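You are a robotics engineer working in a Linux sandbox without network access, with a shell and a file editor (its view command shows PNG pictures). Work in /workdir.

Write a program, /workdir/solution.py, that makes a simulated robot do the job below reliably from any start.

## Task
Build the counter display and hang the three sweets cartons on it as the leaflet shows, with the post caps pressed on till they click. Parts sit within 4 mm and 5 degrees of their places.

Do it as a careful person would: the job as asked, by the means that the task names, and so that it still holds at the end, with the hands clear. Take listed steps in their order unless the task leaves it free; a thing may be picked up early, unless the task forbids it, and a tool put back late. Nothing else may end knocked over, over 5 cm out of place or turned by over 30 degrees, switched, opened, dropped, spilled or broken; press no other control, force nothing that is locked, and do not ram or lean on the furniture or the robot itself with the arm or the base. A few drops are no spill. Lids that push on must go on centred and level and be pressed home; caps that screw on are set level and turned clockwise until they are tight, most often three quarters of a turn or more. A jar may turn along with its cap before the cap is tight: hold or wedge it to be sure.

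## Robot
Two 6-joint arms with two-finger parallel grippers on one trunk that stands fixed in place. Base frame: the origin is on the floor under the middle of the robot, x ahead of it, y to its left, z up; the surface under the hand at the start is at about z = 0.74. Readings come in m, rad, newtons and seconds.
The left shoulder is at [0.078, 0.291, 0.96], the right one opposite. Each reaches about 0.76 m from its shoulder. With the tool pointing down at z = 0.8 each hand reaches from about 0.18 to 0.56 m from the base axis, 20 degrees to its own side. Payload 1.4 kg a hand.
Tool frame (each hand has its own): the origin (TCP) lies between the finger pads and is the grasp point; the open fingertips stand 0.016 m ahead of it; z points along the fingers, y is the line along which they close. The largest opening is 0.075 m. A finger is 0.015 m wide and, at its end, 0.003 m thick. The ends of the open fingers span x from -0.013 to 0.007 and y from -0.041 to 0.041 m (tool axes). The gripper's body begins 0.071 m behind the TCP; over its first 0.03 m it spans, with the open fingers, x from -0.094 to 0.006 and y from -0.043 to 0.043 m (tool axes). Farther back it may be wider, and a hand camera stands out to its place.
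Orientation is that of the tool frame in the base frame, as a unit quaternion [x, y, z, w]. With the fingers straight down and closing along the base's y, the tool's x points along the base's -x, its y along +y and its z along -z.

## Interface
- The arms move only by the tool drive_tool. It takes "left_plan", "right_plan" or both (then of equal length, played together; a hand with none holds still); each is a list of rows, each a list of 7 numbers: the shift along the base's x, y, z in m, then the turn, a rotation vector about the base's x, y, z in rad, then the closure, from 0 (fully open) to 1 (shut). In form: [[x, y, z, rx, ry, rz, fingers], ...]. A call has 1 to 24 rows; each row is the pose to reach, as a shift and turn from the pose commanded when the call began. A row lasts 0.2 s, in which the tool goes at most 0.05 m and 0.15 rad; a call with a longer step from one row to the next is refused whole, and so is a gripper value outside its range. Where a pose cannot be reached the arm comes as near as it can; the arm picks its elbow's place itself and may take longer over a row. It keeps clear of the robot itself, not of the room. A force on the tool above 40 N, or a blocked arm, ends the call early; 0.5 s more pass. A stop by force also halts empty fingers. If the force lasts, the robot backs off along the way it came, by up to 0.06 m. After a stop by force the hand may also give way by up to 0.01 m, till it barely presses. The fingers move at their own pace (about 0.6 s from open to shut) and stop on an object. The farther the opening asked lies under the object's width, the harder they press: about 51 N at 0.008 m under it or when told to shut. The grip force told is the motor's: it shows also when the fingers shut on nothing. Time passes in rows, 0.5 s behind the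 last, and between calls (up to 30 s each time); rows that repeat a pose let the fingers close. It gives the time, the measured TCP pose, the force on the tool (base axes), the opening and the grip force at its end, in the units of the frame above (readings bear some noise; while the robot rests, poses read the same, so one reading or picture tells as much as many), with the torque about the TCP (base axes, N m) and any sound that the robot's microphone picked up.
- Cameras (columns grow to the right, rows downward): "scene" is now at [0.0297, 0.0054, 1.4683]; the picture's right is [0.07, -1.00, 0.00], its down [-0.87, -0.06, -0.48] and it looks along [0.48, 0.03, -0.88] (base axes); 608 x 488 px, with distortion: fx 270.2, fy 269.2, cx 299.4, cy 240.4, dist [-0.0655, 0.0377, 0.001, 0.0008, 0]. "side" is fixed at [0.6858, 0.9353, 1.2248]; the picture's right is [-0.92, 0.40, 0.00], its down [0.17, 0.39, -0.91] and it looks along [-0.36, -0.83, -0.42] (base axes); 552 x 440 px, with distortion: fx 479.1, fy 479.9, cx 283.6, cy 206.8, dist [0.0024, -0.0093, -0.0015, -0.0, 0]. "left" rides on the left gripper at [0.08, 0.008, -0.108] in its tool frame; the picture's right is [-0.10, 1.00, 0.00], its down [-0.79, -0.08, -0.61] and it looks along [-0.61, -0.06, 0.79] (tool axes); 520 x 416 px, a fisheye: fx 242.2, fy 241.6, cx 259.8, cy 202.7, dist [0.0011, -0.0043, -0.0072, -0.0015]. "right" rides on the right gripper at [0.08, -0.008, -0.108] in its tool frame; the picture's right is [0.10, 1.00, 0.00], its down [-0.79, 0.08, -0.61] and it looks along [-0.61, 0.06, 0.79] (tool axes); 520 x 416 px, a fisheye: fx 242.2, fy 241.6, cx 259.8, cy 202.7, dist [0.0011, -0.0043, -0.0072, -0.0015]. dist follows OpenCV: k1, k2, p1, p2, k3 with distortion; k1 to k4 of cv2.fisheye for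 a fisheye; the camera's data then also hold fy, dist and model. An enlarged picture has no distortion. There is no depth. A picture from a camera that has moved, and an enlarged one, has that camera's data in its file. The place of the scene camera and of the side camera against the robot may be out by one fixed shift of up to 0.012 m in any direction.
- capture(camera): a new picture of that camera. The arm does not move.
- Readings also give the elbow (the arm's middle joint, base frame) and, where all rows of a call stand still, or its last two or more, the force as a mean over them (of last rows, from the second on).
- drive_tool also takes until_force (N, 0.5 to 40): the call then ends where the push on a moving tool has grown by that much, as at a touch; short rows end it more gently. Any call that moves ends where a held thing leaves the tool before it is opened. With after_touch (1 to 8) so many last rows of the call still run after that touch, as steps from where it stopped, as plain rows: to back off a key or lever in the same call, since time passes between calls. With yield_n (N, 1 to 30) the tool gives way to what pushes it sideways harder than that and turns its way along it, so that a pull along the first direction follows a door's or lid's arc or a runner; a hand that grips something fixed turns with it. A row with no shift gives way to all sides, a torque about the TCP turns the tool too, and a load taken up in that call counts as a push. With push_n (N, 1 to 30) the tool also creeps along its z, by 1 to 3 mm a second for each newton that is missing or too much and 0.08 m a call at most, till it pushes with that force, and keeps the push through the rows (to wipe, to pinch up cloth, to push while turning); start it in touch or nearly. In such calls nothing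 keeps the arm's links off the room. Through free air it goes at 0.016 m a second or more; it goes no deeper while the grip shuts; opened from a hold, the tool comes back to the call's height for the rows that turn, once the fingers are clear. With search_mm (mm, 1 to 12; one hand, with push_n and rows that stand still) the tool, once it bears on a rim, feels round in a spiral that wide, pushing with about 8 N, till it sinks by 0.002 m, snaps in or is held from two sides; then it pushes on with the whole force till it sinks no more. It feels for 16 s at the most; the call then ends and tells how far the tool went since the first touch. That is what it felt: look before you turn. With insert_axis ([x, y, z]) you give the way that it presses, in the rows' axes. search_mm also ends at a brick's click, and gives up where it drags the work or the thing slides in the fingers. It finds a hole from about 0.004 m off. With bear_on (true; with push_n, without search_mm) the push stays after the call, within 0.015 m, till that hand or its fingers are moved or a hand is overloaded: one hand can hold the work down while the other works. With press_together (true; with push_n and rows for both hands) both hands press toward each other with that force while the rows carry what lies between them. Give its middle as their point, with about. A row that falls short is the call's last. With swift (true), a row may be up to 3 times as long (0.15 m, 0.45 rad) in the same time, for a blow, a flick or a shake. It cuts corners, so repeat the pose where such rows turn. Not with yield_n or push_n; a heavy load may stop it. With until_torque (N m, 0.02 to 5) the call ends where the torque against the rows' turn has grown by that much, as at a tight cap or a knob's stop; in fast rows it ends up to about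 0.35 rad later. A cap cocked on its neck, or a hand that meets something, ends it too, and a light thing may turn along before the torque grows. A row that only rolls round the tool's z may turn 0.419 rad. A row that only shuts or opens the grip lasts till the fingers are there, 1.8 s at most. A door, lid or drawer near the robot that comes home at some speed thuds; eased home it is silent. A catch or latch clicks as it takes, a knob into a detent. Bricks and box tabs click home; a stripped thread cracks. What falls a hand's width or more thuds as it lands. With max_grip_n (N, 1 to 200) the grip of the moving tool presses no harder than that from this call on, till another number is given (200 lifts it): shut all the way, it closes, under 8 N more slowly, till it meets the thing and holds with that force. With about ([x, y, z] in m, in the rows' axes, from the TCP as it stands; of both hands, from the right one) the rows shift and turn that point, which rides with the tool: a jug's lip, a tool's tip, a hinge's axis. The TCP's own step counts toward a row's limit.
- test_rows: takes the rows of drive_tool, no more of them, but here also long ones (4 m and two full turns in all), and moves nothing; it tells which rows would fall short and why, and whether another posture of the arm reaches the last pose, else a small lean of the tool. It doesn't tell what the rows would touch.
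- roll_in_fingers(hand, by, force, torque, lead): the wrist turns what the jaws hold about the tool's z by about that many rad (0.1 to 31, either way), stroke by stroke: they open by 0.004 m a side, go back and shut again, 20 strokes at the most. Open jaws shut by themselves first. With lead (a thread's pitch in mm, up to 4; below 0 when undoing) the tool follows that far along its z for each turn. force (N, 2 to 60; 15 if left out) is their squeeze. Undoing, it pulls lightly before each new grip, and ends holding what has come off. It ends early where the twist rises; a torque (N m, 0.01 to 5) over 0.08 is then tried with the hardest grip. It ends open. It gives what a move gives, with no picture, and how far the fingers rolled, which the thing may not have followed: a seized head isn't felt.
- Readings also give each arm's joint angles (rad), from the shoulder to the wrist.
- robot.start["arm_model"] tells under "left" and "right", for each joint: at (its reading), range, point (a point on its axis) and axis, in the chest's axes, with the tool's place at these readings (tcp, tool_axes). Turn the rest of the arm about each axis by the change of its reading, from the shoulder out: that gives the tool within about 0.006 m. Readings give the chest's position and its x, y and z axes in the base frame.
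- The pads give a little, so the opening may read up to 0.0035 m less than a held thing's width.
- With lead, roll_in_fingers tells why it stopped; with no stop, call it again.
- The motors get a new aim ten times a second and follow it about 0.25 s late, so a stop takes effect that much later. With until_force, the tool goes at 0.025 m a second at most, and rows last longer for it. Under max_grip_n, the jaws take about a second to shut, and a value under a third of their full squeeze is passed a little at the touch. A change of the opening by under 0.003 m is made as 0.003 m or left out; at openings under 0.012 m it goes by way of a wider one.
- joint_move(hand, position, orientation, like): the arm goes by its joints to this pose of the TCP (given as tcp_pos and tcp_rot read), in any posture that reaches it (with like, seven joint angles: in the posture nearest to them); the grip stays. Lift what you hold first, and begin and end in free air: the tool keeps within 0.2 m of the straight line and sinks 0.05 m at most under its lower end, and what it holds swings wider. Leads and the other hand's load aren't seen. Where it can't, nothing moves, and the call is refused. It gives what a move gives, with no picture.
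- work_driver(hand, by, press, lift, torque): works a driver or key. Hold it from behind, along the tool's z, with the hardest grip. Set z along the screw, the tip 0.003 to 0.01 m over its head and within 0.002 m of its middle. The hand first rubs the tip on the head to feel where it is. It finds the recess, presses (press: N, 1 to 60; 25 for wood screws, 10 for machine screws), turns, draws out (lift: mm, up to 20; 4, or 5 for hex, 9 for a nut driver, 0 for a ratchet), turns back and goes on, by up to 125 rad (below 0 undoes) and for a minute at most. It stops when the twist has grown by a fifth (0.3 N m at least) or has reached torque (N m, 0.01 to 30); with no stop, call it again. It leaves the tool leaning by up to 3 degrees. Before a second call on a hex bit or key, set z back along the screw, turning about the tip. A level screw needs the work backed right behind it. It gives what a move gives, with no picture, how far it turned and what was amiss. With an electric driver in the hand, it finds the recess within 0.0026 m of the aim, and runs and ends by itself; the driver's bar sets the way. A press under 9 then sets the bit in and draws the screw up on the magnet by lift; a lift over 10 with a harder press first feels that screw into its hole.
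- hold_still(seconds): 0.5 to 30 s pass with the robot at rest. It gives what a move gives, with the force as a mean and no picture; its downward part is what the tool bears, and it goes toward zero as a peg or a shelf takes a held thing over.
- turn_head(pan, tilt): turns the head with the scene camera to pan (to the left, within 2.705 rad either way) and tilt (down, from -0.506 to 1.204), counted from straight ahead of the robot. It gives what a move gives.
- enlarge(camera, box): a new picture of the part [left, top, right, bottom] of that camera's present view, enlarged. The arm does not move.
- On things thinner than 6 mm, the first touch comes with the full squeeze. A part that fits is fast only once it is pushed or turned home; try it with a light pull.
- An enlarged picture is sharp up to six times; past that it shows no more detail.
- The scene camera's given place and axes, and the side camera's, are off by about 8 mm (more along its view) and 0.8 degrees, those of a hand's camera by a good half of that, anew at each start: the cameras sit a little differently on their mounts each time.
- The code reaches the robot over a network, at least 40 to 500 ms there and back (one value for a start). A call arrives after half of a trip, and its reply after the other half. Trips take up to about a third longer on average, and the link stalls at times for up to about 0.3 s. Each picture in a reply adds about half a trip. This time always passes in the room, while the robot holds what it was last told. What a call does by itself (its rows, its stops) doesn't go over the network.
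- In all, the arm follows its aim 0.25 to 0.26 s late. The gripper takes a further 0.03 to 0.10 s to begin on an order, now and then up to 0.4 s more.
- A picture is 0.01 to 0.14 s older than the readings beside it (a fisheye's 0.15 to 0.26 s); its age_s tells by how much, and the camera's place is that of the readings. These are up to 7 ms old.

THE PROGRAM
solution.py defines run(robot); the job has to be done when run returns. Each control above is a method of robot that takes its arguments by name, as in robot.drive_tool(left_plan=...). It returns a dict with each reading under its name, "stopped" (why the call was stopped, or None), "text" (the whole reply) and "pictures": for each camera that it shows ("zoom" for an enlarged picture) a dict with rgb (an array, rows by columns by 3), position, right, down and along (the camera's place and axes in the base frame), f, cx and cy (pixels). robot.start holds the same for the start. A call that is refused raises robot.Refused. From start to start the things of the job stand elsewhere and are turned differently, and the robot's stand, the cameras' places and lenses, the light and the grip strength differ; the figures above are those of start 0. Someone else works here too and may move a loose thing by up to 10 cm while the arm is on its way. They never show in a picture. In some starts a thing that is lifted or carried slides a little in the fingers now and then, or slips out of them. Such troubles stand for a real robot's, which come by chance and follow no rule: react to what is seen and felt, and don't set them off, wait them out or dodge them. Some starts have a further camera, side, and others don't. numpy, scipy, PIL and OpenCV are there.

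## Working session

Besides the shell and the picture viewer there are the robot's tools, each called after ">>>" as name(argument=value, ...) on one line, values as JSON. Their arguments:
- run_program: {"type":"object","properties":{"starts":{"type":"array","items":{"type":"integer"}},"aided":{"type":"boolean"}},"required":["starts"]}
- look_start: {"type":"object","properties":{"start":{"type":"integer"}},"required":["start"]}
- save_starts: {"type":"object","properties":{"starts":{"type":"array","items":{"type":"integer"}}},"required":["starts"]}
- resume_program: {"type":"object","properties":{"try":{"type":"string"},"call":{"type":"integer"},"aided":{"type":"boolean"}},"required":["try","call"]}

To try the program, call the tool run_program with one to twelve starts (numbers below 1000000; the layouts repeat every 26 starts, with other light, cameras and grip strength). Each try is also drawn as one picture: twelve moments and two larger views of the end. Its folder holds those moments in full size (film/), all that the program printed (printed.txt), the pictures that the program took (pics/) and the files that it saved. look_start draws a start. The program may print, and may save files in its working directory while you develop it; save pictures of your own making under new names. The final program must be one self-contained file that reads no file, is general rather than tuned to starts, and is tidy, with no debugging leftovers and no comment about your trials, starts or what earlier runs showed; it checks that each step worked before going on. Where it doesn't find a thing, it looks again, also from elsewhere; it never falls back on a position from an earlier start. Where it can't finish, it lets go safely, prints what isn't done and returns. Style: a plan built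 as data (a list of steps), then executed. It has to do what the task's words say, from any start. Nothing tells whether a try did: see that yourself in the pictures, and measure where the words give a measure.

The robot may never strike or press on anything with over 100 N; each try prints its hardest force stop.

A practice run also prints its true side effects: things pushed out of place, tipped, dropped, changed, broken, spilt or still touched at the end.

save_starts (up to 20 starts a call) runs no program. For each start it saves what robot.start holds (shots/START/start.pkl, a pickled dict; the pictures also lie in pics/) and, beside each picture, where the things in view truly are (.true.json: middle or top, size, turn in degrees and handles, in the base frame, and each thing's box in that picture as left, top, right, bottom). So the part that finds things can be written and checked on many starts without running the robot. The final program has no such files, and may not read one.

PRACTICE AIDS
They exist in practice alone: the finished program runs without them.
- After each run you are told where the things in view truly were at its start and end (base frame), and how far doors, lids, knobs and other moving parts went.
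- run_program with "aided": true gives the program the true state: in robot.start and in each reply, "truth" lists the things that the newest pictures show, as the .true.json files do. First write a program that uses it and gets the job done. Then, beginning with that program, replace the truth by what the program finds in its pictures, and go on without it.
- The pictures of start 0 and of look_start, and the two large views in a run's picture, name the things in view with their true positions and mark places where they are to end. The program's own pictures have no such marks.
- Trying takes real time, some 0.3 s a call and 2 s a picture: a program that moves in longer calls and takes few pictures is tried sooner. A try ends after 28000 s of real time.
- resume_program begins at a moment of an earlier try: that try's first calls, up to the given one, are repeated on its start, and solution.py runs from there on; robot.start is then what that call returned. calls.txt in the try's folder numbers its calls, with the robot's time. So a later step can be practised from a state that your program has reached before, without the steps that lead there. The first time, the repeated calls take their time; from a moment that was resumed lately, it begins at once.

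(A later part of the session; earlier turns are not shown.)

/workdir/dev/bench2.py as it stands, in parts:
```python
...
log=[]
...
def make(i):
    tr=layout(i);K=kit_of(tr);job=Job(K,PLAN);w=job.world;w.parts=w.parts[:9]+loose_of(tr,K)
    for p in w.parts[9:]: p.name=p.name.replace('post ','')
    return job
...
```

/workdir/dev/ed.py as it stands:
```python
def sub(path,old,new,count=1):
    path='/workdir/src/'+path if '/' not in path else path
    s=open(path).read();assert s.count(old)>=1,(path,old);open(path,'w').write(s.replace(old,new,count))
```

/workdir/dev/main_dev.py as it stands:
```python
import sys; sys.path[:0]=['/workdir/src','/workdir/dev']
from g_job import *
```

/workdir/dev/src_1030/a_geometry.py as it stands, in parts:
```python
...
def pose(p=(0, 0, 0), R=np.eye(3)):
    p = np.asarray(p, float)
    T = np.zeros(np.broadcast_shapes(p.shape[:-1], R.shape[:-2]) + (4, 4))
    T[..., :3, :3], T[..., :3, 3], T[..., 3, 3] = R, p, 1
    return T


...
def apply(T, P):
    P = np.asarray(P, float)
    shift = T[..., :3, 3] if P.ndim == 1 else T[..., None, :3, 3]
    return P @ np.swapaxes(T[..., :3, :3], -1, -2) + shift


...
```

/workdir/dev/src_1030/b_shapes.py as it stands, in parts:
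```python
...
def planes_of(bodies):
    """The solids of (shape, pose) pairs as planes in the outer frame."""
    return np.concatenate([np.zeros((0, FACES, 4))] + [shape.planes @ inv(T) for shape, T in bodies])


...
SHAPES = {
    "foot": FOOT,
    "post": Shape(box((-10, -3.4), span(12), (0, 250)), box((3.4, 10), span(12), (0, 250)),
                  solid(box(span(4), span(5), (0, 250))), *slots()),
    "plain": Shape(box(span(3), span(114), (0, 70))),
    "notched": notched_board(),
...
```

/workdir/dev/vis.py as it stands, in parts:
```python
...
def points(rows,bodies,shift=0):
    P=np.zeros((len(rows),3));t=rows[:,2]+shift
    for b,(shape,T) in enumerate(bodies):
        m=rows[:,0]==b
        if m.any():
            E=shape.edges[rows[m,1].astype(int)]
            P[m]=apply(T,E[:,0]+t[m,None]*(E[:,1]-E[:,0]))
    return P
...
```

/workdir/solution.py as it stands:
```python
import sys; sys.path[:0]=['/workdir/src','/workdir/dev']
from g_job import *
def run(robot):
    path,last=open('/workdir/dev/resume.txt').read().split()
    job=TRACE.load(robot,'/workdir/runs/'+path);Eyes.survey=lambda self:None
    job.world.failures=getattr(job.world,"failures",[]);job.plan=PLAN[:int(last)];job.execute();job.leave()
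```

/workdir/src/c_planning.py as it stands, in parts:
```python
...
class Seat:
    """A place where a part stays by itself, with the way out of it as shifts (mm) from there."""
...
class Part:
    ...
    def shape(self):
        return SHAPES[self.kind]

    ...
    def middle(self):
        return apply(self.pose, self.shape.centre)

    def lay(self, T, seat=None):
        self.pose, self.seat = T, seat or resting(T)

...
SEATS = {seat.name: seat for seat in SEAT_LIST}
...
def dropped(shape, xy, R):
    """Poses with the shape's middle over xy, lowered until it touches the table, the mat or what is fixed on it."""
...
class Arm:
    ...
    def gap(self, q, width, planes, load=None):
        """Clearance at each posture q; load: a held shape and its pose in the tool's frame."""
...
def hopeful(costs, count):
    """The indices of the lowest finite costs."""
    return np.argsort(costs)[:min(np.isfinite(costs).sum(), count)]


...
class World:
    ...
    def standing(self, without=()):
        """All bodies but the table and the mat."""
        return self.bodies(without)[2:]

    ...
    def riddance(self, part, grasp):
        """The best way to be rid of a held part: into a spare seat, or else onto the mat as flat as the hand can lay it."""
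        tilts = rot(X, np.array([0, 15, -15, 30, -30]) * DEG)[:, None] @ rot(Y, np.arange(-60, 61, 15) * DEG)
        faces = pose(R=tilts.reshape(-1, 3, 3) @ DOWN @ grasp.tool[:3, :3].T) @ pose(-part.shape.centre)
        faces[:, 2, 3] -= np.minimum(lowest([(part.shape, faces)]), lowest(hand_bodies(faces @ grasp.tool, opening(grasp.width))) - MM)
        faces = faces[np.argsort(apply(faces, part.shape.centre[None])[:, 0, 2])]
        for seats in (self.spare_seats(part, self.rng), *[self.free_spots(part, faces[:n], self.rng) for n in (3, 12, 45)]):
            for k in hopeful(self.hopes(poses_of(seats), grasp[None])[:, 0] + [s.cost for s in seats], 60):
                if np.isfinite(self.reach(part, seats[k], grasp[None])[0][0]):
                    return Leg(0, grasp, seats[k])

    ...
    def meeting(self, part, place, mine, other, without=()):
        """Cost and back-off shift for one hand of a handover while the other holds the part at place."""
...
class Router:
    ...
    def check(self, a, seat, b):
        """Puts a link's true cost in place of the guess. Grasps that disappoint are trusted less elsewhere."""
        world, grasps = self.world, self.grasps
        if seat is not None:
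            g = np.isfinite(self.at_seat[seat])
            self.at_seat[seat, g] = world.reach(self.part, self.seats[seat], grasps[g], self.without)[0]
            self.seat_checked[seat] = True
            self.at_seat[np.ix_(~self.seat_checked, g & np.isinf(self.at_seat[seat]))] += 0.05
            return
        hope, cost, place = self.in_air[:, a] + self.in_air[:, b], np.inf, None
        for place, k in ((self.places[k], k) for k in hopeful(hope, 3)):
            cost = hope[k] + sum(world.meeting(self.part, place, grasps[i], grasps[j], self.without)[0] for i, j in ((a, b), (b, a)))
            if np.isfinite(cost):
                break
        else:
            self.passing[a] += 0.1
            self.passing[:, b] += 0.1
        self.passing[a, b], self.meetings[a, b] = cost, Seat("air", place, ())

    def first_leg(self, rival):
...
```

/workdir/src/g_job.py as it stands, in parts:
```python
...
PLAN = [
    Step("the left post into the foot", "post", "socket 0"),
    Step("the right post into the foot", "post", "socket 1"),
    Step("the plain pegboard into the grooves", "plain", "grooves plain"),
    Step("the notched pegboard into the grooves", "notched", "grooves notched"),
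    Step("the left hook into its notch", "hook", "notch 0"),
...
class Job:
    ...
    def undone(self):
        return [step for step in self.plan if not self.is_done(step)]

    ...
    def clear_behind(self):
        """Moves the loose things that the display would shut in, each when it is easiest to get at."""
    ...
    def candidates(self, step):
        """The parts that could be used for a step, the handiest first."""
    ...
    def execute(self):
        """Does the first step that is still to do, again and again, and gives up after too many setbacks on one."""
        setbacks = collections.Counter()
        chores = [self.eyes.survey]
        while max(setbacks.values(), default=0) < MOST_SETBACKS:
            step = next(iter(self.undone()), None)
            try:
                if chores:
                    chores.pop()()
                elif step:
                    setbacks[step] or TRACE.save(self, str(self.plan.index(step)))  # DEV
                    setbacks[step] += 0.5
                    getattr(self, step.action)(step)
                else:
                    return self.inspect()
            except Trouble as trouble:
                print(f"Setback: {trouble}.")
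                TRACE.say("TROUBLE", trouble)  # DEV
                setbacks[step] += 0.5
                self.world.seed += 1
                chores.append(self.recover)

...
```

```bash
cd /workdir; cat > /tmp/e2.py <<'E'
from ed import sub
f='/workdir/src/c_planning.py'
sub(f,"apply(faces, part.shape.centre[None])[:, 0, 2]","apply(faces, part.shape.centre)[:, 2]")
sub(f,'''        hope, cost, place = self.in_air[:, a] + self.in_air[:, b], np.inf, None
        for place, k in ((self.places[k], k) for k in hopeful(hope, 3)):
            cost = hope[k] + sum(world.meeting(self.part, place, grasps[i], grasps[j], self.without)[0] for i, j in ((a, b), (b, a)))
            if np.isfinite(cost):
                break
        else:
            self.passing[a] += 0.1
            self.passing[:, b] += 0.1
        self.passing[a, b], self.meetings[a, b] = cost, Seat("air", place, ())
''','''        hope = self.in_air[:, a] + self.in_air[:, b]
        for k in hopeful(hope, 3):
            cost = hope[k] + sum(world.meeting(self.part, self.places[k], grasps[i], grasps[j], self.without)[0] for i, j in ((a, b), (b, a)))
            if np.isfinite(cost):
                break
        else:
            self.passing[a] += 0.1
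            self.passing[:, b] += 0.1
        self.passing[a, b], self.meetings[a, b] = cost, Seat("air", self.places[k], ())
''')
E
PYTHONPATH=dev python3 /tmp/e2.py; cat > dev/bench3.py <<'E'
# random drops: python3 bench3.py first last [kinds]
from bench2 import *
def stable(kind):
    sh=SHAPES[kind];h=ConvexHull(sh.corners);com=sh.centre if kind!='hook' else np.array([-.008,0,-.018]);com=com if kind!='carton' else np.array([0,0,.03])
    out={}
    for s,e in zip(h.simplices,h.equations):
        a,b,c=h.points[s];p=com-(e[:3]@com+e[3])*e[:3]
        u=np.linalg.lstsq(np.c_[b-a,c-a],p-a,rcond=None)[0]
        if u.min()>-1e-6 and u.sum()<1+1e-6: out[tuple(e[:3].round(2))]=e[:3],-(e[:3]@com+e[3])
    low=min(d for _,d in out.values())
    return [Rotation.align_vectors([-Z],[n])[0].as_matrix() for n,d in out.values() if d<2.1*low]
def scene(n,kinds=None):
    rng=np.random.default_rng(n);i=int(rng.integers(26));job=make(i);w=job.world
    ks=[k for k,s in enumerate(PLAN) if s.action=='place' and (not kinds or s.kind in kinds)]
    k=int(rng.choice(ks))
    if k>2:
        try: job.clear_behind()
        except Trouble: pass
    for s in PLAN[:k]:
        if s.action=='place':
            p=job.candidates(s)[0];p.lay(SEATS[s.goal].pose,SEATS[s.goal]);p.clicked=True;job.finished.add(s)
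    for h in job.hands: h.read=h.aim=PARKED
    s=PLAN[k];p=job.candidates(s)[0];goal=SEATS[s.goal];a=p.middle[:2];b=goal.pose[:2,3]
    air=apply(inv(w.kit),[.33,.03,1])[:2];Rs=stable(p.kind);planes=planes_of(w.standing([p]))
    while True:
        c=rng.dirichlet([.5,.5,.3])@np.array([a,b,air])+rng.normal(size=2)*.035
        T=dropped(p.shape,c[None],rot(Z,rng.uniform(0,7))@Rs[rng.integers(len(Rs))])
        if T[0,2,3]+(T[0,2,:3]@p.shape.corners.T).min()<.011 and gap(p.shape,T,planes)[0]>-.0005 and apply(w.kit@T[0],p.shape.centre)[0]>.15: break
    p.lay(T[0]);job.plan=PLAN[:k+1];job.clear_behind=lambda:None
    return job,p,'%d L%d %s at %s up %s'%(n,i,s.goal,(p.middle*1000).round().astype(int).tolist(),p.pose[2,:3].round(1).tolist())
if __name__=='__main__':
    for n in range(int(sys.argv[1]),int(sys.argv[2])):
        job,p,name=scene(n,sys.argv[3:]);log.clear();t=time.time();job.execute()
        print('FAIL' if job.undone() else 'ok',name,'%.0fs'%(time.time()-t),*log[:6],flush=True)
E
cd dev; export OMP_NUM_THREADS=1; (python3 bench2.py $(seq 0 25) > /tmp/b2.txt 2>&1 &) ; timeout 560 python3 bench3.py 0 100 > /tmp/b3.txt 2>&1; cut -c1-230 /tmp/b2.txt; grep -c ^ok /tmp/b3.txt; grep -v ^ok /tmp/b3.txt | cut -c1-170
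```

```text
0 (0.415 0.08) 12s rows 466s <behind cap 1.1 1.2 4.8> cap:l>table(4) plain:l>air(7) <path 1s room 4 nFalse> <TROUBLE no free way for the right arm> plain:l>air(6) hook:r>notch 1(5) hook:r>air(7) cap:l>top 0(6) pink:r>table(7) 
1 (0.465 0.08) 8s rows 434s plain:l>air(6) <path 0s room 10 n4> sign:l>air(7) cap:l>table(7) cap:r>top 1(4) 
2 (0.515 0.08) 12s rows 479s <behind yellow sweets carton 9.0 4.2 4.1> <behind yellow sweets carton 7.8 4.2 4.1> <behind yellow sweets carton 4.2 4.2 4.1> plain:l>air(7) hook:r>air(7) sign:l>air(8) cap:r>table(7) yellow:r>table(10
3 (0.515 0.08) 11s rows 482s <behind cap 9.0 8.5 7.6> <behind cap 9.0 8.5 7.6> <behind cap 8.5 8.5 7.6> plain:l>air(6) hook:r>rail 0(6) sign:l>air(8) cap:r>table(13) red:r>table(6) 
4 (0.415 -0.07) 7s rows 438s plain:l>air(7) <path 0s room 19 n3> yellow:r>table(7) 
5 (0.415 0.08) 8s rows 471s plain:l>air(7) <path 0s room 12 n4> hook:r>rail 0(6) cap:l>table(7) <path 0s room 15 n4> red:r>table(6) 
12
Traceback (most recent call last):
  File "/workdir/dev/bench3.py", line 33, in <module>
    job,p,name=scene(n,sys.argv[3:]);log.clear();t=time.time();job.execute()
                                                               ~~~~~~~~~~~^^
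  File "/workdir/src/g_job.py", line 562, in execute
    getattr(self, step.action)(step)
    ~~~~~~~~~~~~~~~~~~~~~~~~~~^^^^^^
  File "/workdir/src/g_job.py", line 519, in place
    self.clear_way(parts[0], goal)
    ~~~~~~~~~~~~~~^^^^^^^^^^^^^^^^
  File "/workdir/src/g_job.py", line 481, in clear_way
    if self.put_aside(blocker, lambda: self.handler.route(part, goal, [p for p in group if p is not blocker])):
       ~~~~~~~~~~~~~~^^^^^^^^^^^^^^^^^^^^^^^^^^^^^^^^^^^^^^^^^^^^^^^^^^^^^^^^^^^^^^^^^^^^^^^^^^^^^^^^^^^^^^^^^
  File "/workdir/src/g_job.py", line 454, in put_aside
    for leg in self.world.asides(part, self.goal_of(part)):
                                       ~~~~~~~~~~~~^^^^^^
  File "/workdir/src/g_job.py", line 449, in goal_of
    return SEATS[min(steps, key=lambda step: norm(SEATS[step.goal].pose[:3, 3] - part.middle)).goal]
                 ~~~^^^^^^^^^^^^^^^^^^^^^^^^^^^^^^^^^^^^^^^^^^^^^^^^^^^^^^^^^^^^^^^^^^^^^^^^^^
ValueError: min() iterable argument is empty
```

```bash
cd /workdir/dev; sed -i 's/job.plan=PLAN\[:k+1\];/job.undone=lambda:[s for s in PLAN[:k+1] if not job.is_done(s)];/' bench3.py; export OMP_NUM_THREADS=1; timeout 560 python3 bench3.py 0 100 > /tmp/b3.txt 2>&1; sed 's/<path[^>]*n[0-9]>//g; s/<behind[^>]*>//g' /tmp/b2.txt | grep -E "TROUBLE|UNDONE|blocker" | cut -c1-260; wc -l /tmp/b2.txt; grep -c ^ok /tmp/b3.txt; grep -v ^ok /tmp/b3.txt | cut -c1-150
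```

```text
0 (0.415 0.08) 12s rows 466s  cap:l>table(4) plain:l>air(7) <path 1s room 4 nFalse> <TROUBLE no free way for the right arm> plain:l>air(6) hook:r>notch 1(5) hook:r>air(7) cap:l>top 0(6) pink:r>table(7) 
26 /tmp/b2.txt
56
FAIL 20 L23 grooves notched at [1, 29, 13] up [1.0, 0.0, 0.0] 76s <TROUBLE there is no way to get at the notched pegboard> <TROUBLE there is no way to
FAIL 30 L2 grooves notched at [-188, 4, 3] up [-1.0, 0.0, 0.0] 44s <TROUBLE there is no way to get at the notched pegboard> <TROUBLE there is no way t
FAIL 31 L14 peg 1 at [-1, 33, 27] up [1.0, 0.0, 0.0] 27s <TROUBLE there is no way to get at the yellow sweets carton> <TROUBLE there is no way to get 
```

```bash
cd /workdir; cat > /tmp/e3.py <<'E'
from ed import sub
g='/workdir/src/g_job.py'
sub(g,'''            except Trouble as trouble:
                print(f"Setback: {trouble}.")
                TRACE.say("TROUBLE", trouble)  # DEV
''','''            except Exception as trouble:
                print(f"Setback: {trouble}.")
                TRACE.say("TROUBLE", trouble, "" if isinstance(trouble, Trouble) else "BUG " + __import__("traceback").format_exc())  # DEV
''')
E
PYTHONPATH=dev python3 /tmp/e3.py; cp dev/main_dev.py solution.py; cat dev/sum.sh; cd dev; (OMP_NUM_THREADS=1 timeout 2400 python3 bench3.py 59 400 > /tmp/b3b.txt 2>&1 &)
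```

```text
#!/bin/bash
# sum.sh GLOB : compact summary of runs
for d in /workdir/runs/$1; do s=${d##*start}; echo "== ${d##*/} layout $((s%26)) last: $(tail -1 $d/trace.txt | cut -d']' -f1)] $(grep -v Setback $d/printed.txt | tr '\n' ' ' | cut -c1-200)"
grep -h "probe\|leg \|entered\|TROUBLE\|gone\|rub end\|seek\|blocker\|out of reach\|stopped in\| None  " $d/trace.txt | sed 's/^\[\([0-9]*\) [^]]*\] */\1 /' | awk '
$2=="leg"{s=$0; sub(/.*-> /,"",s); sub(/ \[.*/,"",s); k=$3">"s; if(k!=last) printf " | %s %s",$1,k; last=k; next}
$2=="probe"{if($3<6||bad){printf " %s",$3; bad=($3<6)}; next} $2=="entered"{if($3>3.5) printf " E%s",$3; next}
$2=="drive"{ if($0~/out of reach/) printf " <%s REACH>",$1; else printf " <%s STOP>",$1; next}
{printf " <%s>",substr($0,1,80); last=""} END{print ""}'; done
```

>>> run_program(starts=[132,147,133,137,144,149], aided=true)

```text
start 132: the program ran to its end; ended at 1289 s after 916 calls; force stops 0; side effects: none; picture: runs/019_start132/film.png
truly, at the start (base frame, m): grooved post middle [0.61, -0.15, 0.874], turned -90.0 degrees; grooved post middle [0.61, -0.24, 0.874], turned -90.0 degrees; plain pegboard middle [0.485, 0.395, 0.784], turned -90.0 degrees; notched pegboard middle [0.575, 0.395, 0.791], turned -90.0 degrees; header sign middle [0.395, 0.395, 0.774], turned -90.0 degrees; display hook middle [0.488, -0.14, 0.781], turned -90.0 degrees; red sweets carton middle [0.41, 0.144, 0.797], turned -95.0 degrees; display hook middle [0.488, -0.21, 0.781], turned -90.0 degrees; yellow sweets carton middle [0.741, -0.229, 0.757], turned 74.0 degrees; display hook middle [0.488, -0.28, 0.781], turned -90.0 degrees; pink sweets carton middle [0.357, -0.115, 0.797], turned -62.0 degrees; post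 cap middle [0.407, -0.018, 0.757], turned -99.0 degrees; post cap middle [0.366, -0.178, 0.757], turned -135.0 degrees; stand board middle [0.485, 0.08, 0.769], turned -90.0 degrees; stand foot middle [0.515, 0.08, 0.771], turned -90.0 degrees
truly, at the end (base frame, m): grooved post middle [0.539, 0.2, 0.884], turned -90.0 degrees; grooved post middle [0.539, -0.04, 0.884], turned -90.0 degrees; plain pegboard middle [0.54, 0.08, 0.829], turned -90.0 degrees; notched pegboard middle [0.538, 0.081, 0.906], turned -90.0 degrees; header sign middle [0.537, 0.08, 0.974], turned -90.0 degrees; display hook middle [0.51, 0.152, 0.922], turned -90.0 degrees; red sweets carton middle [0.502, 0.152, 0.872], turned -89.0 degrees; display hook middle [0.51, 0.082, 0.922], turned -90.0 degrees; yellow sweets carton middle [0.501, 0.082, 0.872], turned 85.0 degrees; display hook middle [0.51, 0.011, 0.922], turned -90.0 degrees; pink sweets carton middle [0.502, 0.011, 0.872], turned -91.0 degrees; post cap middle [0.537, 0.2, 1.009], turned -90.0 degrees; post cap middle [0.537, -0.04, 1.009], turned -90.0 degrees
Setback: the red carton is not where it was.
Setback: the plain pegboard is no longer in its place.
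Setback: no plain is to be found.
Setback: no plain is to be found.
Setback: no plain is to be found.
Setback: no plain is to be found.
Setback: no plain is to be found.
Setback: no plain is to be found.
Setback: no plain is to be found.
Not done: the plain pegboard into the grooves.

start 147: the program ran to its end; ended at 737 s after 503 calls; force stops 0; side effects: none; picture: runs/019_start147/film.png
truly, at the start (base frame, m): grooved post middle [0.56, -0.2, 0.874], turned -90.0 degrees; grooved post middle [0.56, -0.29, 0.874], turned -90.0 degrees; plain pegboard middle [0.435, 0.345, 0.784], turned -90.0 degrees; notched pegboard middle [0.525, 0.345, 0.791], turned -90.0 degrees; header sign middle [0.345, 0.345, 0.774], turned -90.0 degrees; display hook middle [0.438, -0.19, 0.781], turned -90.0 degrees; red sweets carton middle [0.528, -0.378, 0.797], turned 46.0 degrees; display hook middle [0.438, -0.26, 0.781], turned -90.0 degrees; yellow sweets carton middle [0.286, -0.071, 0.797], turned 145.0 degrees; display hook middle [0.438, -0.33, 0.781], turned -90.0 degrees; pink sweets carton middle [0.681, -0.253, 0.757], turned -90.0 degrees; post cap middle [0.244, -0.244, 0.752], turned 91.0 degrees; post cap middle [0.342, -0.165, 0.757], turned 117.0 degrees; stand board middle [0.435, 0.03, 0.769], turned -90.0 degrees; stand foot middle [0.465, 0.03, 0.771], turned -90.0 degrees
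truly, at the end (base frame, m): grooved post middle [0.489, 0.151, 0.884], turned -90.0 degrees; grooved post middle [0.489, -0.09, 0.884], turned -90.0 degrees; plain pegboard middle [0.49, 0.031, 0.829], turned 90.0 degrees; notched pegboard middle [0.489, 0.032, 0.906], turned -90.0 degrees; header sign middle [0.488, 0.033, 0.974], turned -90.0 degrees; display hook middle [0.461, 0.103, 0.922], turned -90.0 degrees; red sweets carton middle [0.45, 0.103, 0.872], turned 79.0 degrees; display hook middle [0.461, 0.031, 0.922], turned -90.0 degrees; yellow sweets carton middle [0.454, 0.031, 0.872], turned -91.0 degrees; display hook middle [0.461, -0.038, 0.922], turned -90.0 degrees; pink sweets carton middle [0.453, -0.039, 0.872], turned -89.0 degrees; post cap middle [0.488, -0.09, 1.009], turned 90.0 degrees; post cap middle [0.488, 0.152, 1.009], turned -91.0 degrees

start 133: the program ran to its end; ended at 747 s after 524 calls; force stops 0; side effects: none; picture: runs/019_start133/film.png
truly, at the start (base frame, m): grooved post middle [0.61, -0.15, 0.874], turned -90.0 degrees; grooved post middle [0.61, -0.24, 0.874], turned -90.0 degrees; plain pegboard middle [0.485, 0.395, 0.784], turned -90.0 degrees; notched pegboard middle [0.575, 0.395, 0.791], turned -90.0 degrees; header sign middle [0.395, 0.395, 0.774], turned -90.0 degrees; display hook middle [0.488, -0.14, 0.781], turned -90.0 degrees; red sweets carton middle [0.32, -0.336, 0.797], turned 100.0 degrees; display hook middle [0.488, -0.21, 0.781], turned -90.0 degrees; yellow sweets carton middle [0.409, -0.287, 0.797], turned -116.0 degrees; display hook middle [0.488, -0.28, 0.781], turned -90.0 degrees; pink sweets carton middle [0.362, -0.038, 0.797], turned 61.0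 degrees; post cap middle [0.348, 0.436, 0.757], turned 10.0 degrees; post cap middle [0.664, -0.127, 0.757], turned -67.0 degrees
truly, at the end (base frame, m): grooved post middle [0.539, 0.2, 0.884], turned -90.0 degrees; grooved post middle [0.539, -0.04, 0.884], turned -90.0 degrees; plain pegboard middle [0.54, 0.08, 0.829], turned -90.0 degrees; notched pegboard middle [0.538, 0.079, 0.906], turned -90.0 degrees; header sign middle [0.537, 0.08, 0.974], turned 90.0 degrees; display hook middle [0.51, 0.149, 0.922], turned -90.0 degrees; red sweets carton middle [0.504, 0.149, 0.872], turned -90.0 degrees; display hook middle [0.51, 0.079, 0.922], turned -90.0 degrees; yellow sweets carton middle [0.5, 0.079, 0.872], turned -91.0 degrees; display hook middle [0.511, 0.009, 0.922], turned -90.0 degrees; pink sweets carton middle [0.502, 0.009, 0.872], turned 89.0 degrees; post cap middle [0.537, 0.2, 1.009], turned -90.0 degrees; post cap middle [0.538, -0.04, 1.009], turned 90.0 degrees
Setback: the right hand did not get hold of the cap.

start 137: the program ran to its end; ended at 1024 s after 738 calls; force stops 0; side effects: none; picture: runs/019_start137/film.png
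truly, at the start (base frame, m): grooved post middle [0.51, -0.15, 0.874], turned -90.0 degrees; grooved post middle [0.51, -0.24, 0.874], turned -90.0 degrees; plain pegboard middle [0.385, 0.395, 0.784], turned -90.0 degrees; notched pegboard middle [0.475, 0.395, 0.791], turned -90.0 degrees; header sign middle [0.295, 0.395, 0.774], turned -90.0 degrees; display hook middle [0.388, -0.14, 0.781], turned -90.0 degrees; red sweets carton middle [0.246, -0.052, 0.797], turned 55.0 degrees; display hook middle [0.388, -0.21, 0.781], turned -90.0 degrees; yellow sweets carton middle [0.357, -0.326, 0.797], turned 6.0 degrees; display hook middle [0.388, -0.28, 0.781], turned -90.0 degrees; pink sweets carton middle [0.525, -0.316, 0.797], turned -159.0 degrees; post cap middle [0.187, 0.374, 0.752], turned 87.0 degrees; post cap middle [0.479, -0.196, 0.757], turned -37.0 degrees; stand board middle [0.385, 0.08, 0.769], turned -90.0 degrees; stand foot middle [0.415, 0.08, 0.771], turned -90.0 degrees
truly, at the end (base frame, m): grooved post middle [0.439, 0.2, 0.884], turned -90.0 degrees; grooved post middle [0.439, -0.04, 0.884], turned -90.0 degrees; plain pegboard middle [0.44, 0.08, 0.829], turned 90.0 degrees; notched pegboard middle [0.439, 0.08, 0.906], turned -90.0 degrees; header sign middle [0.438, 0.08, 0.974], turned 90.0 degrees; display hook middle [0.411, 0.151, 0.922], turned -90.0 degrees; red sweets carton middle [0.403, 0.151, 0.872], turned -90.0 degrees; display hook middle [0.411, 0.081, 0.922], turned -90.0 degrees; yellow sweets carton middle [0.402, 0.081, 0.872], turned 89.0 degrees; display hook middle [0.411, 0.01, 0.922], turned -90.0 degrees; pink sweets carton middle [0.404, 0.01, 0.872], turned -90.0 degrees; post cap middle [0.439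, 0.2, 1.009], turned 91.0 degrees; post cap middle [0.439, -0.041, 1.009], turned 90.0 degrees
Setback: the cap does not go into place.
Setback: the cap is not where it was.
Setback: the cap has turned too far in the fingers.
Setback: the cap is not where it was.

start 144: the program ran to its end; ended at 717 s after 322 calls; force stops 0; side effects: none; picture: runs/019_start144/film.png
truly, at the start (base frame, m): grooved post middle [0.51, -0.2, 0.874], turned -90.0 degrees; grooved post middle [0.51, -0.29, 0.874], turned -90.0 degrees; plain pegboard middle [0.385, 0.345, 0.784], turned -90.0 degrees; notched pegboard middle [0.475, 0.345, 0.791], turned -90.0 degrees; header sign middle [0.295, 0.345, 0.774], turned -90.0 degrees; display hook middle [0.388, -0.19, 0.781], turned -90.0 degrees; red sweets carton middle [0.545, -0.12, 0.797], turned 29.0 degrees; display hook middle [0.388, -0.26, 0.781], turned -90.0 degrees; yellow sweets carton middle [0.496, -0.348, 0.797], turned 159.0 degrees; display hook middle [0.388, -0.33, 0.781], turned -90.0 degrees; pink sweets carton middle [0.285, -0.274, 0.797], turned 150.0 degrees; post cap middle [0.293, 0.101, 0.757], turned -73.0 degrees; post cap middle [0.572, 0.048, 0.754], turned 137.0 degrees; stand board middle [0.385, 0.03, 0.769], turned -90.0 degrees; stand foot middle [0.415, 0.03, 0.771], turned -90.0 degrees
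truly, at the end (base frame, m): grooved post middle [0.44, 0.15, 0.884], turned -90.0 degrees; grooved post middle [0.44, -0.09, 0.884], turned -90.0 degrees; plain pegboard middle [0.44, 0.029, 0.829], turned 90.0 degrees; notched pegboard middle [0.44, 0.029, 0.906], turned -90.0 degrees; header sign middle [0.295, 0.345, 0.774], turned -90.0 degrees; display hook middle [0.383, -0.087, 0.789], turned -83.0 degrees; red sweets carton middle [0.545, -0.12, 0.797], turned 29.0 degrees; display hook middle [0.387, -0.26, 0.781], turned -90.0 degrees; yellow sweets carton middle [0.496, -0.348, 0.797], turned 159.0 degrees; display hook middle [0.388, -0.33, 0.781], turned -90.0 degrees; pink sweets carton middle [0.285, -0.274, 0.797], turned 150.0 degrees; post cap middle [0.293, 0.101, 0.757], turned -73.0 degrees; post cap middle [0.269, 0.045, 0.761], turned 45.0 degrees
Setback: the hook slipped out of the left hand.
Setback: the hook is not where it was.
Setback: the hook is not where it was.
Setback: the hook is not where it was.
Setback: the hook is not where it was.
Setback: the hook is not where it was.
Setback: the hook is not where it was.
Setback: the hook is not where it was.
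Not done: the left hook into its notch.
Not done: the middle hook into its notch.
Not done: the right hook into its notch.
Not done: the sign into the grooves.
Not done: the left cap onto its post.
Not done: the left cap pressed till it clicks.
Not done: the right cap onto its post.
Not done: the right cap pressed till it clicks.
Not done: the red carton onto the left hook.
Not done: the yellow carton onto the middle hook.
Not done: the pink carton onto the right hook.

start 149: the program ran to its end; ended at 2745 s after 757 calls; force stops 0; side effects: none; picture: runs/019_start149/film.png
truly, at the start (base frame, m): grooved post middle [0.46, -0.1, 0.874], turned -90.0 degrees; grooved post middle [0.46, -0.19, 0.874], turned -90.0 degrees; plain pegboard middle [0.335, 0.445, 0.784], turned -90.0 degrees; notched pegboard middle [0.425, 0.445, 0.791], turned -90.0 degrees; header sign middle [0.245, 0.445, 0.774], turned -90.0 degrees; display hook middle [0.338, -0.09, 0.781], turned -90.0 degrees; red sweets carton middle [0.574, -0.015, 0.757], turned -114.0 degrees; display hook middle [0.338, -0.16, 0.781], turned -90.0 degrees; yellow sweets carton middle [0.265, -0.395, 0.757], turned -157.0 degrees; display hook middle [0.338, -0.23, 0.781], turned -90.0 degrees; pink sweets carton middle [0.256, -0.196, 0.797], turned -84.0 degrees; post cap middle [0.463, 0.225, 0.757], turned 146.0 degrees; post cap middle [0.19, 0.22, 0.757], turned -49.0 degrees; stand foot middle [0.365, 0.13, 0.771], turned -90.0 degrees; stand board middle [0.335, 0.13, 0.769], turned -90.0 degrees
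truly, at the end (base frame, m): grooved post middle [0.39, 0.25, 0.884], turned -90.0 degrees; grooved post middle [0.39, 0.01, 0.884], turned 90.0 degrees; plain pegboard middle [0.39, 0.13, 0.829], turned 90.0 degrees; notched pegboard middle [0.39, 0.129, 0.906], turned -90.0 degrees; header sign middle [0.245, 0.445, 0.774], turned -90.0 degrees; display hook middle [0.364, 0.138, 0.789], turned 7.0 degrees; red sweets carton middle [0.24, 0.06, 0.766], turned 180.0 degrees; display hook middle [0.402, -0.144, 0.756], turned -132.0 degrees; yellow sweets carton middle [0.265, -0.395, 0.757], turned -157.0 degrees; display hook middle [0.363, 0.199, 0.923], turned -90.0 degrees; pink sweets carton middle [0.256, -0.196, 0.797], turned -84.0 degrees; post cap middle [0.469, 0.314, 0.757], turned 62.0 degrees; post cap middle [0.19, 0.22, 0.757], turned -49.0 degrees
Setback: the post has turned too far in the fingers.
Setback: the hook is not where it was.
Setback: the hook slipped out of the left hand.
Setback: no hook is to be found.
Setback: no hook is to be found.
Setback: no hook is to be found.
Setback: no hook is to be found.
Setback: no hook is to be found.
Setback: no hook is to be found.
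Setback: no hook is to be found.
Setback: no hook is to be found.
Not done: the middle hook into its notch.
Not done: the right hook into its notch.
Not done: the sign into the grooves.
Not done: the left cap onto its post.
Not done: the left cap pressed till it clicks.
Not done: the right cap onto its post.
Not done: the right cap pressed till it clicks.
Not done: the red carton onto the left hook.
Not done: the yellow carton onto the middle hook.
Not done: the pink carton onto the right hook.
```

```bash
cd /workdir; dev/sum.sh '019_*' | cut -c1-1100; grep -c BUG runs/019*/trace.txt; grep -c ^ok /tmp/b3b.txt; grep -v ^ok /tmp/b3b.txt | cut -c1-110
```

```text
== 019_start132 layout 2 last: [916 1289/1505] Not done: the plain pegboard into the grooves. 
 | 30 post>socket 0 | 52 post>socket 1 | 76 plain>air | 107 plain>grooves plain | 127 notched>grooves notched | 156 hook>air | 186 hook>notch 0 E5.9 E9.3 | 209 hook>notch 1 1.9 4.3 4.2 4.3 5.5 3.4 8.9 E8.0 E9.0 E8.4 | 260 hook>notch 2 | 283 sign>air | 313 sign>grooves sign -3.5 -0.6 11.1 | 330 cap>top 0 | 373 cap>table | 392 cap>top 1 | 432 red>peg 0 <436 found red carton None  v0.21 m0.68(t0) v0.21 m0.67(t0) v0.21 m0.68(t0)> <436 TROUBLE the red carton is not where it was > <437 REACH> | 450 red>peg 0 | 473 yellow>table | 491 yellow>peg 1 | 517 pink>peg 2 <545 TROUBLE the plain pegboard is no longer in its place > <553 found plain pegboard None  v0.00 m0.02(t0)> <555 found plain pegboard None  v0.00 m0.03(t1)> <557 found plain pegboard None  v0.00 m0.15(t0)> <559 found plain pegboard None  v0.00 m0.09(t1)> <561 found plain pegboard None  v0.00 m0.09(t1)> <564 found plain pegboard None  v0.00 m0.09(t1)> <566 found plain pegboard None  v0.00 m0.09(t1)> <568 found plain pegboard None  v0.00 m0.06(t0)> <570 found plain pegboard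 None  v0.00 m0.06(t0)> <580 found plain pegboard None  v0.0
== 019_start133 layout 3 last: [524 747/871] 
 | 30 post>socket 0 | 57 post>socket 1 | 82 plain>air | 112 plain>grooves plain | 128 notched>grooves notched | 156 hook>notch 0 | 177 hook>notch 1 | 197 hook>rail 0 | 221 hook>notch 2 | 241 sign>air | 272 sign>grooves sign 1.7 1.4 10.9 | 288 cap>top 0 3.9 | 333 cap>top 1 <347 TROUBLE the right hand did not get hold of the cap > <352 gone cap> | 360 cap>air | 389 cap>table | 396 cap>top 1 4.9 | 437 red>table | 456 red>peg 0 | 481 yellow>peg 1 | 501 pink>peg 2
== 019_start137 layout 7 last: [738 1024/1338] 
 <11 found cap None  v0.35 m0.26(t94) v0.34 m0.26(t94) v0.21 m0.24(t90)> | 30 post>socket 0 | 54 post>socket 1 | 79 plain>air | 110 plain>grooves plain | 125 notched>grooves notched -0.4 0.7 0.8 12.3 | 173 hook>notch 0 E4.0 E10.6 | 205 hook>notch 1 | 227 hook>rail 0 | 251 hook>notch 2 | 276 sign>grooves sign | 301 cap>top 0 -3.2 -2.8 -3.6 -3.3 -2.8 -3.9 -3.1 -2.8 -3.2 -3.5 -3.0 -2.8 -3.2 -3.0 -2.7 -4.8 -4.3 -3.4 -3.1 -2.3 -2.7 -3.9 -3.5 -2.5 <396 TROUBLE the cap does not go into place > | 397 cap>top 0 -3.9 -4.4 -3.2 -3.6 -3.4 -3.3 8.1 <440 TROUBLE the cap is not where it was > <441 REACH> | 452 cap>table | 456 cap>top 0 <474 TROUBLE the cap has turned too far in the fingers > | 475 cap>table | 482 cap>top 0 1.8 0.9 0.6 2.8 2.8 2.2 3.8 E4.2 <533 TROUBLE the cap is not where it was > | 543 cap>table | 547 cap>top 0 7.5 | 584 cap>table | 605 cap>top 1 | 647 red>table | 667 red>peg 0 | 691 yellow>peg 1 | 715 pink>peg 2
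== 019_start144 layout 14 last: [322 717/909] Not done: the left hook into its notch. Not done: the middle hook into its notch. Not done: the right hook into its notch. Not done: the sign into the grooves. Not done: the left cap onto its post. No
 | 30 cap>table | 49 post>socket 0 | 73 post>socket 1 | 98 plain>air | 129 plain>grooves plain | 145 notched>grooves notched | 173 hook>notch 0 <183 STOP> <183 TROUBLE the hook slipped out of the left hand > <194 found hook None  v0.40 m0.20(t0) v0.54 m0.14(t1) v0.13 m0.11(t1)> | 198 hook>air <202 found hook None  v-3.25 m0.15(t90) v-1.55 m0.24(t95) v-1.43 m0.27(t94)> <202 TROUBLE the hook is not where it was > | 212 hook>air <216 found hook None  v0.11 m0.27(t50) v0.05 m0.28(t49) v0.44 m0.14(t75)> <216 TROUBLE the hook is not where it was > | 226 hook>notch 1 <230 found hook None  v-0.49 m0.14(t66) v-0.24 m0.35(t53) v-0.24 m0.37(t52)> <230 TROUBLE the hook is not where it was > <239 found hook None  v0.40 m0.20(t0) v0.13 m0.11(t0) v0.54 m0.10(t0)> | 243 hook>air <248 found hook None  v0.23 m0.26(t87) v0.23 m0.26(t88) v0.46 m0.22(t113)> <248 TROUBLE the hook is not where it was > | 258 hook>air <262 found hook None  v-0.93 m0.16(t66) v-0.21 m0.25(t57) v-0.15 m0.26(t57)> <262 TROUBLE the hook is not where it was > <271 found hook None  v0.43 m0.22(t0) v0.40 m0.20(t0) v0.13 m0.10(t0)> 
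== 019_start147 layout 17 last: [503 737/897] 
 | 30 post>socket 0 | 54 post>socket 1 | 76 plain>air | 104 plain>grooves plain 2.0 11.7 | 120 notched>grooves notched | 146 hook>notch 0 | 166 hook>notch 1 | 185 hook>notch 2 | 207 sign>air | 232 sign>grooves sign | 247 cap>table | 267 cap>top 0 5.0 | 309 cap>table | 314 cap>top 1 | 317 cap>table | 321 cap>top 1 | 324 cap>table | 328 cap>top 1 | 336 cap>table | 344 cap>top 1 <353 STOP> -0.0 -0.4 -0.7 5.3 | 401 red>peg 0 | 422 yellow>peg 1 | 448 pink>table | 477 pink>peg 2
== 019_start149 layout 19 last: [757 2745/3878] Not done: the middle hook into its notch. Not done: the right hook into its notch. Not done: the sign into the grooves. Not done: the left cap onto its post. Not done: the left cap pressed till it cli
 <11 found cap None  > | 28 red>table | 47 cap>table | 67 post>socket 0 | 91 post>socket 1 5.6 5.3 <126 TROUBLE the post has turned too far in the fingers > | 127 post>air | 145 post>socket 1 11.3 | 159 plain>air | 189 plain>grooves plain -3.4 -3.7 -1.5 12.2 | 216 notched>grooves notched | 244 hook>notch 1 | 255 hook>notch 0 5.3 4.8 4.8 6.6 E8.9 E7.2 E7.0 E5.6 E6.0 <301 TROUBLE the hook is not where it was > <310 found hook None  v0.59 m0.17(t0) v0.52 m0.12(t0) v0.56 m0.12(t0)> <312 found hook None  v0.59 m0.17(t0) v0.53 m0.13(t1) v0.57 m0.10(t1)> <312 found hook None  v0.59 m0.17(t0) v0.53 m0.13(t1) v0.57 m0.10(t1)> <312 found hook None  v0.59 m0.17(t0) v0.53 m0.13(t1) v0.57 m0.10(t1)> <312 found hook None  v0.59 m0.17(t0) v0.53 m0.13(t1) v0.57 m0.10(t1)> <315 found hook None  v0.59 m0.17(t0) v0.58 m0.13(t1) v0.57 m0.11(t1)> <317 found hook None  v0.63 m0.15(t1) v0.58 m0.13(t1) v0.57 m0.11(t1)> <319 found hook None  v0.66 m0.14(t1) v0.56 m0.11(t1) v0.56 m0.10(t1)> <321 found hook None  v0.66 m0.14(t1) v0.56 m0.11(t1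) v0.56 m0.10(t1)> <331 found hook None  v0.59 m0.17(t1) v0.56 m0.11
runs/019_start132/trace.txt:0
runs/019_start133/trace.txt:0
runs/019_start137/trace.txt:0
runs/019_start144/trace.txt:0
runs/019_start147/trace.txt:0
runs/019_start149/trace.txt:0
125
FAIL 59 L20 grooves sign at [-18, 8, 13] up [-1.0, 0.0, 0.0] 246s <TROUBLE there is no way to get at the sign 
FAIL 62 L11 grooves sign at [-164, 122, 3] up [1.0, 0.0, 0.0] 57s <TROUBLE there is no way to get at the sign 
FAIL 71 L24 grooves notched at [20, 186, 13] up [1.0, 0.0, 0.0] 99s <TROUBLE there is no way to get at the not
FAIL 80 L23 top 1 at [26, -87, 24] up [0.0, 1.0, 0.0] 134s <TROUBLE there is no way to get at the cap > <TROUB
FAIL 87 L16 grooves sign at [36, -41, 13] up [1.0, 0.0, 0.0] 338s <TROUBLE there is no way to get at the sign 
FAIL 91 L19 grooves notched at [34, -26, 13] up [-1.0, 0.0, 0.0] 102s <TROUBLE there is no way to get at the n
FAIL 92 L11 grooves sign at [17, -12, 13] up [-1.0, 0.0, 0.0] 152s <TROUBLE there is no way to get at the sign
FAIL 94 L1 grooves notched at [4, 56, 13] up [1.0, 0.0, 0.0] 105s <TROUBLE there is no way to get at the notch
FAIL 109 L14 grooves sign at [-94, 160, 3] up [1.0, 0.0, 0.0] 51s <TROUBLE there is no way to get at the sign 
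FAIL 157 L0 grooves notched at [13, 188, 13] up [-1.0, 0.0, 0.0] 95s <TROUBLE there is no way to get at the no
FAIL 160 L1 grooves sign at [75, 1, 13] up [-1.0, 0.0, 0.0] 143s <TROUBLE there is no way to get at the sign >
FAIL 168 L10 grooves notched at [-38, -78, 13] up [1.0, 0.0, 0.0] 59s <TROUBLE there is no way to get at the n
FAIL 180 L6 grooves sign at [31, 21, 13] up [1.0, 0.0, 0.0] 114s <TROUBLE there is no way to get at the sign >
FAIL 187 L14 grooves notched at [14, 30, 13] up [-1.0, 0.0, 0.0] 56s <TROUBLE there is no way to get at the no
```

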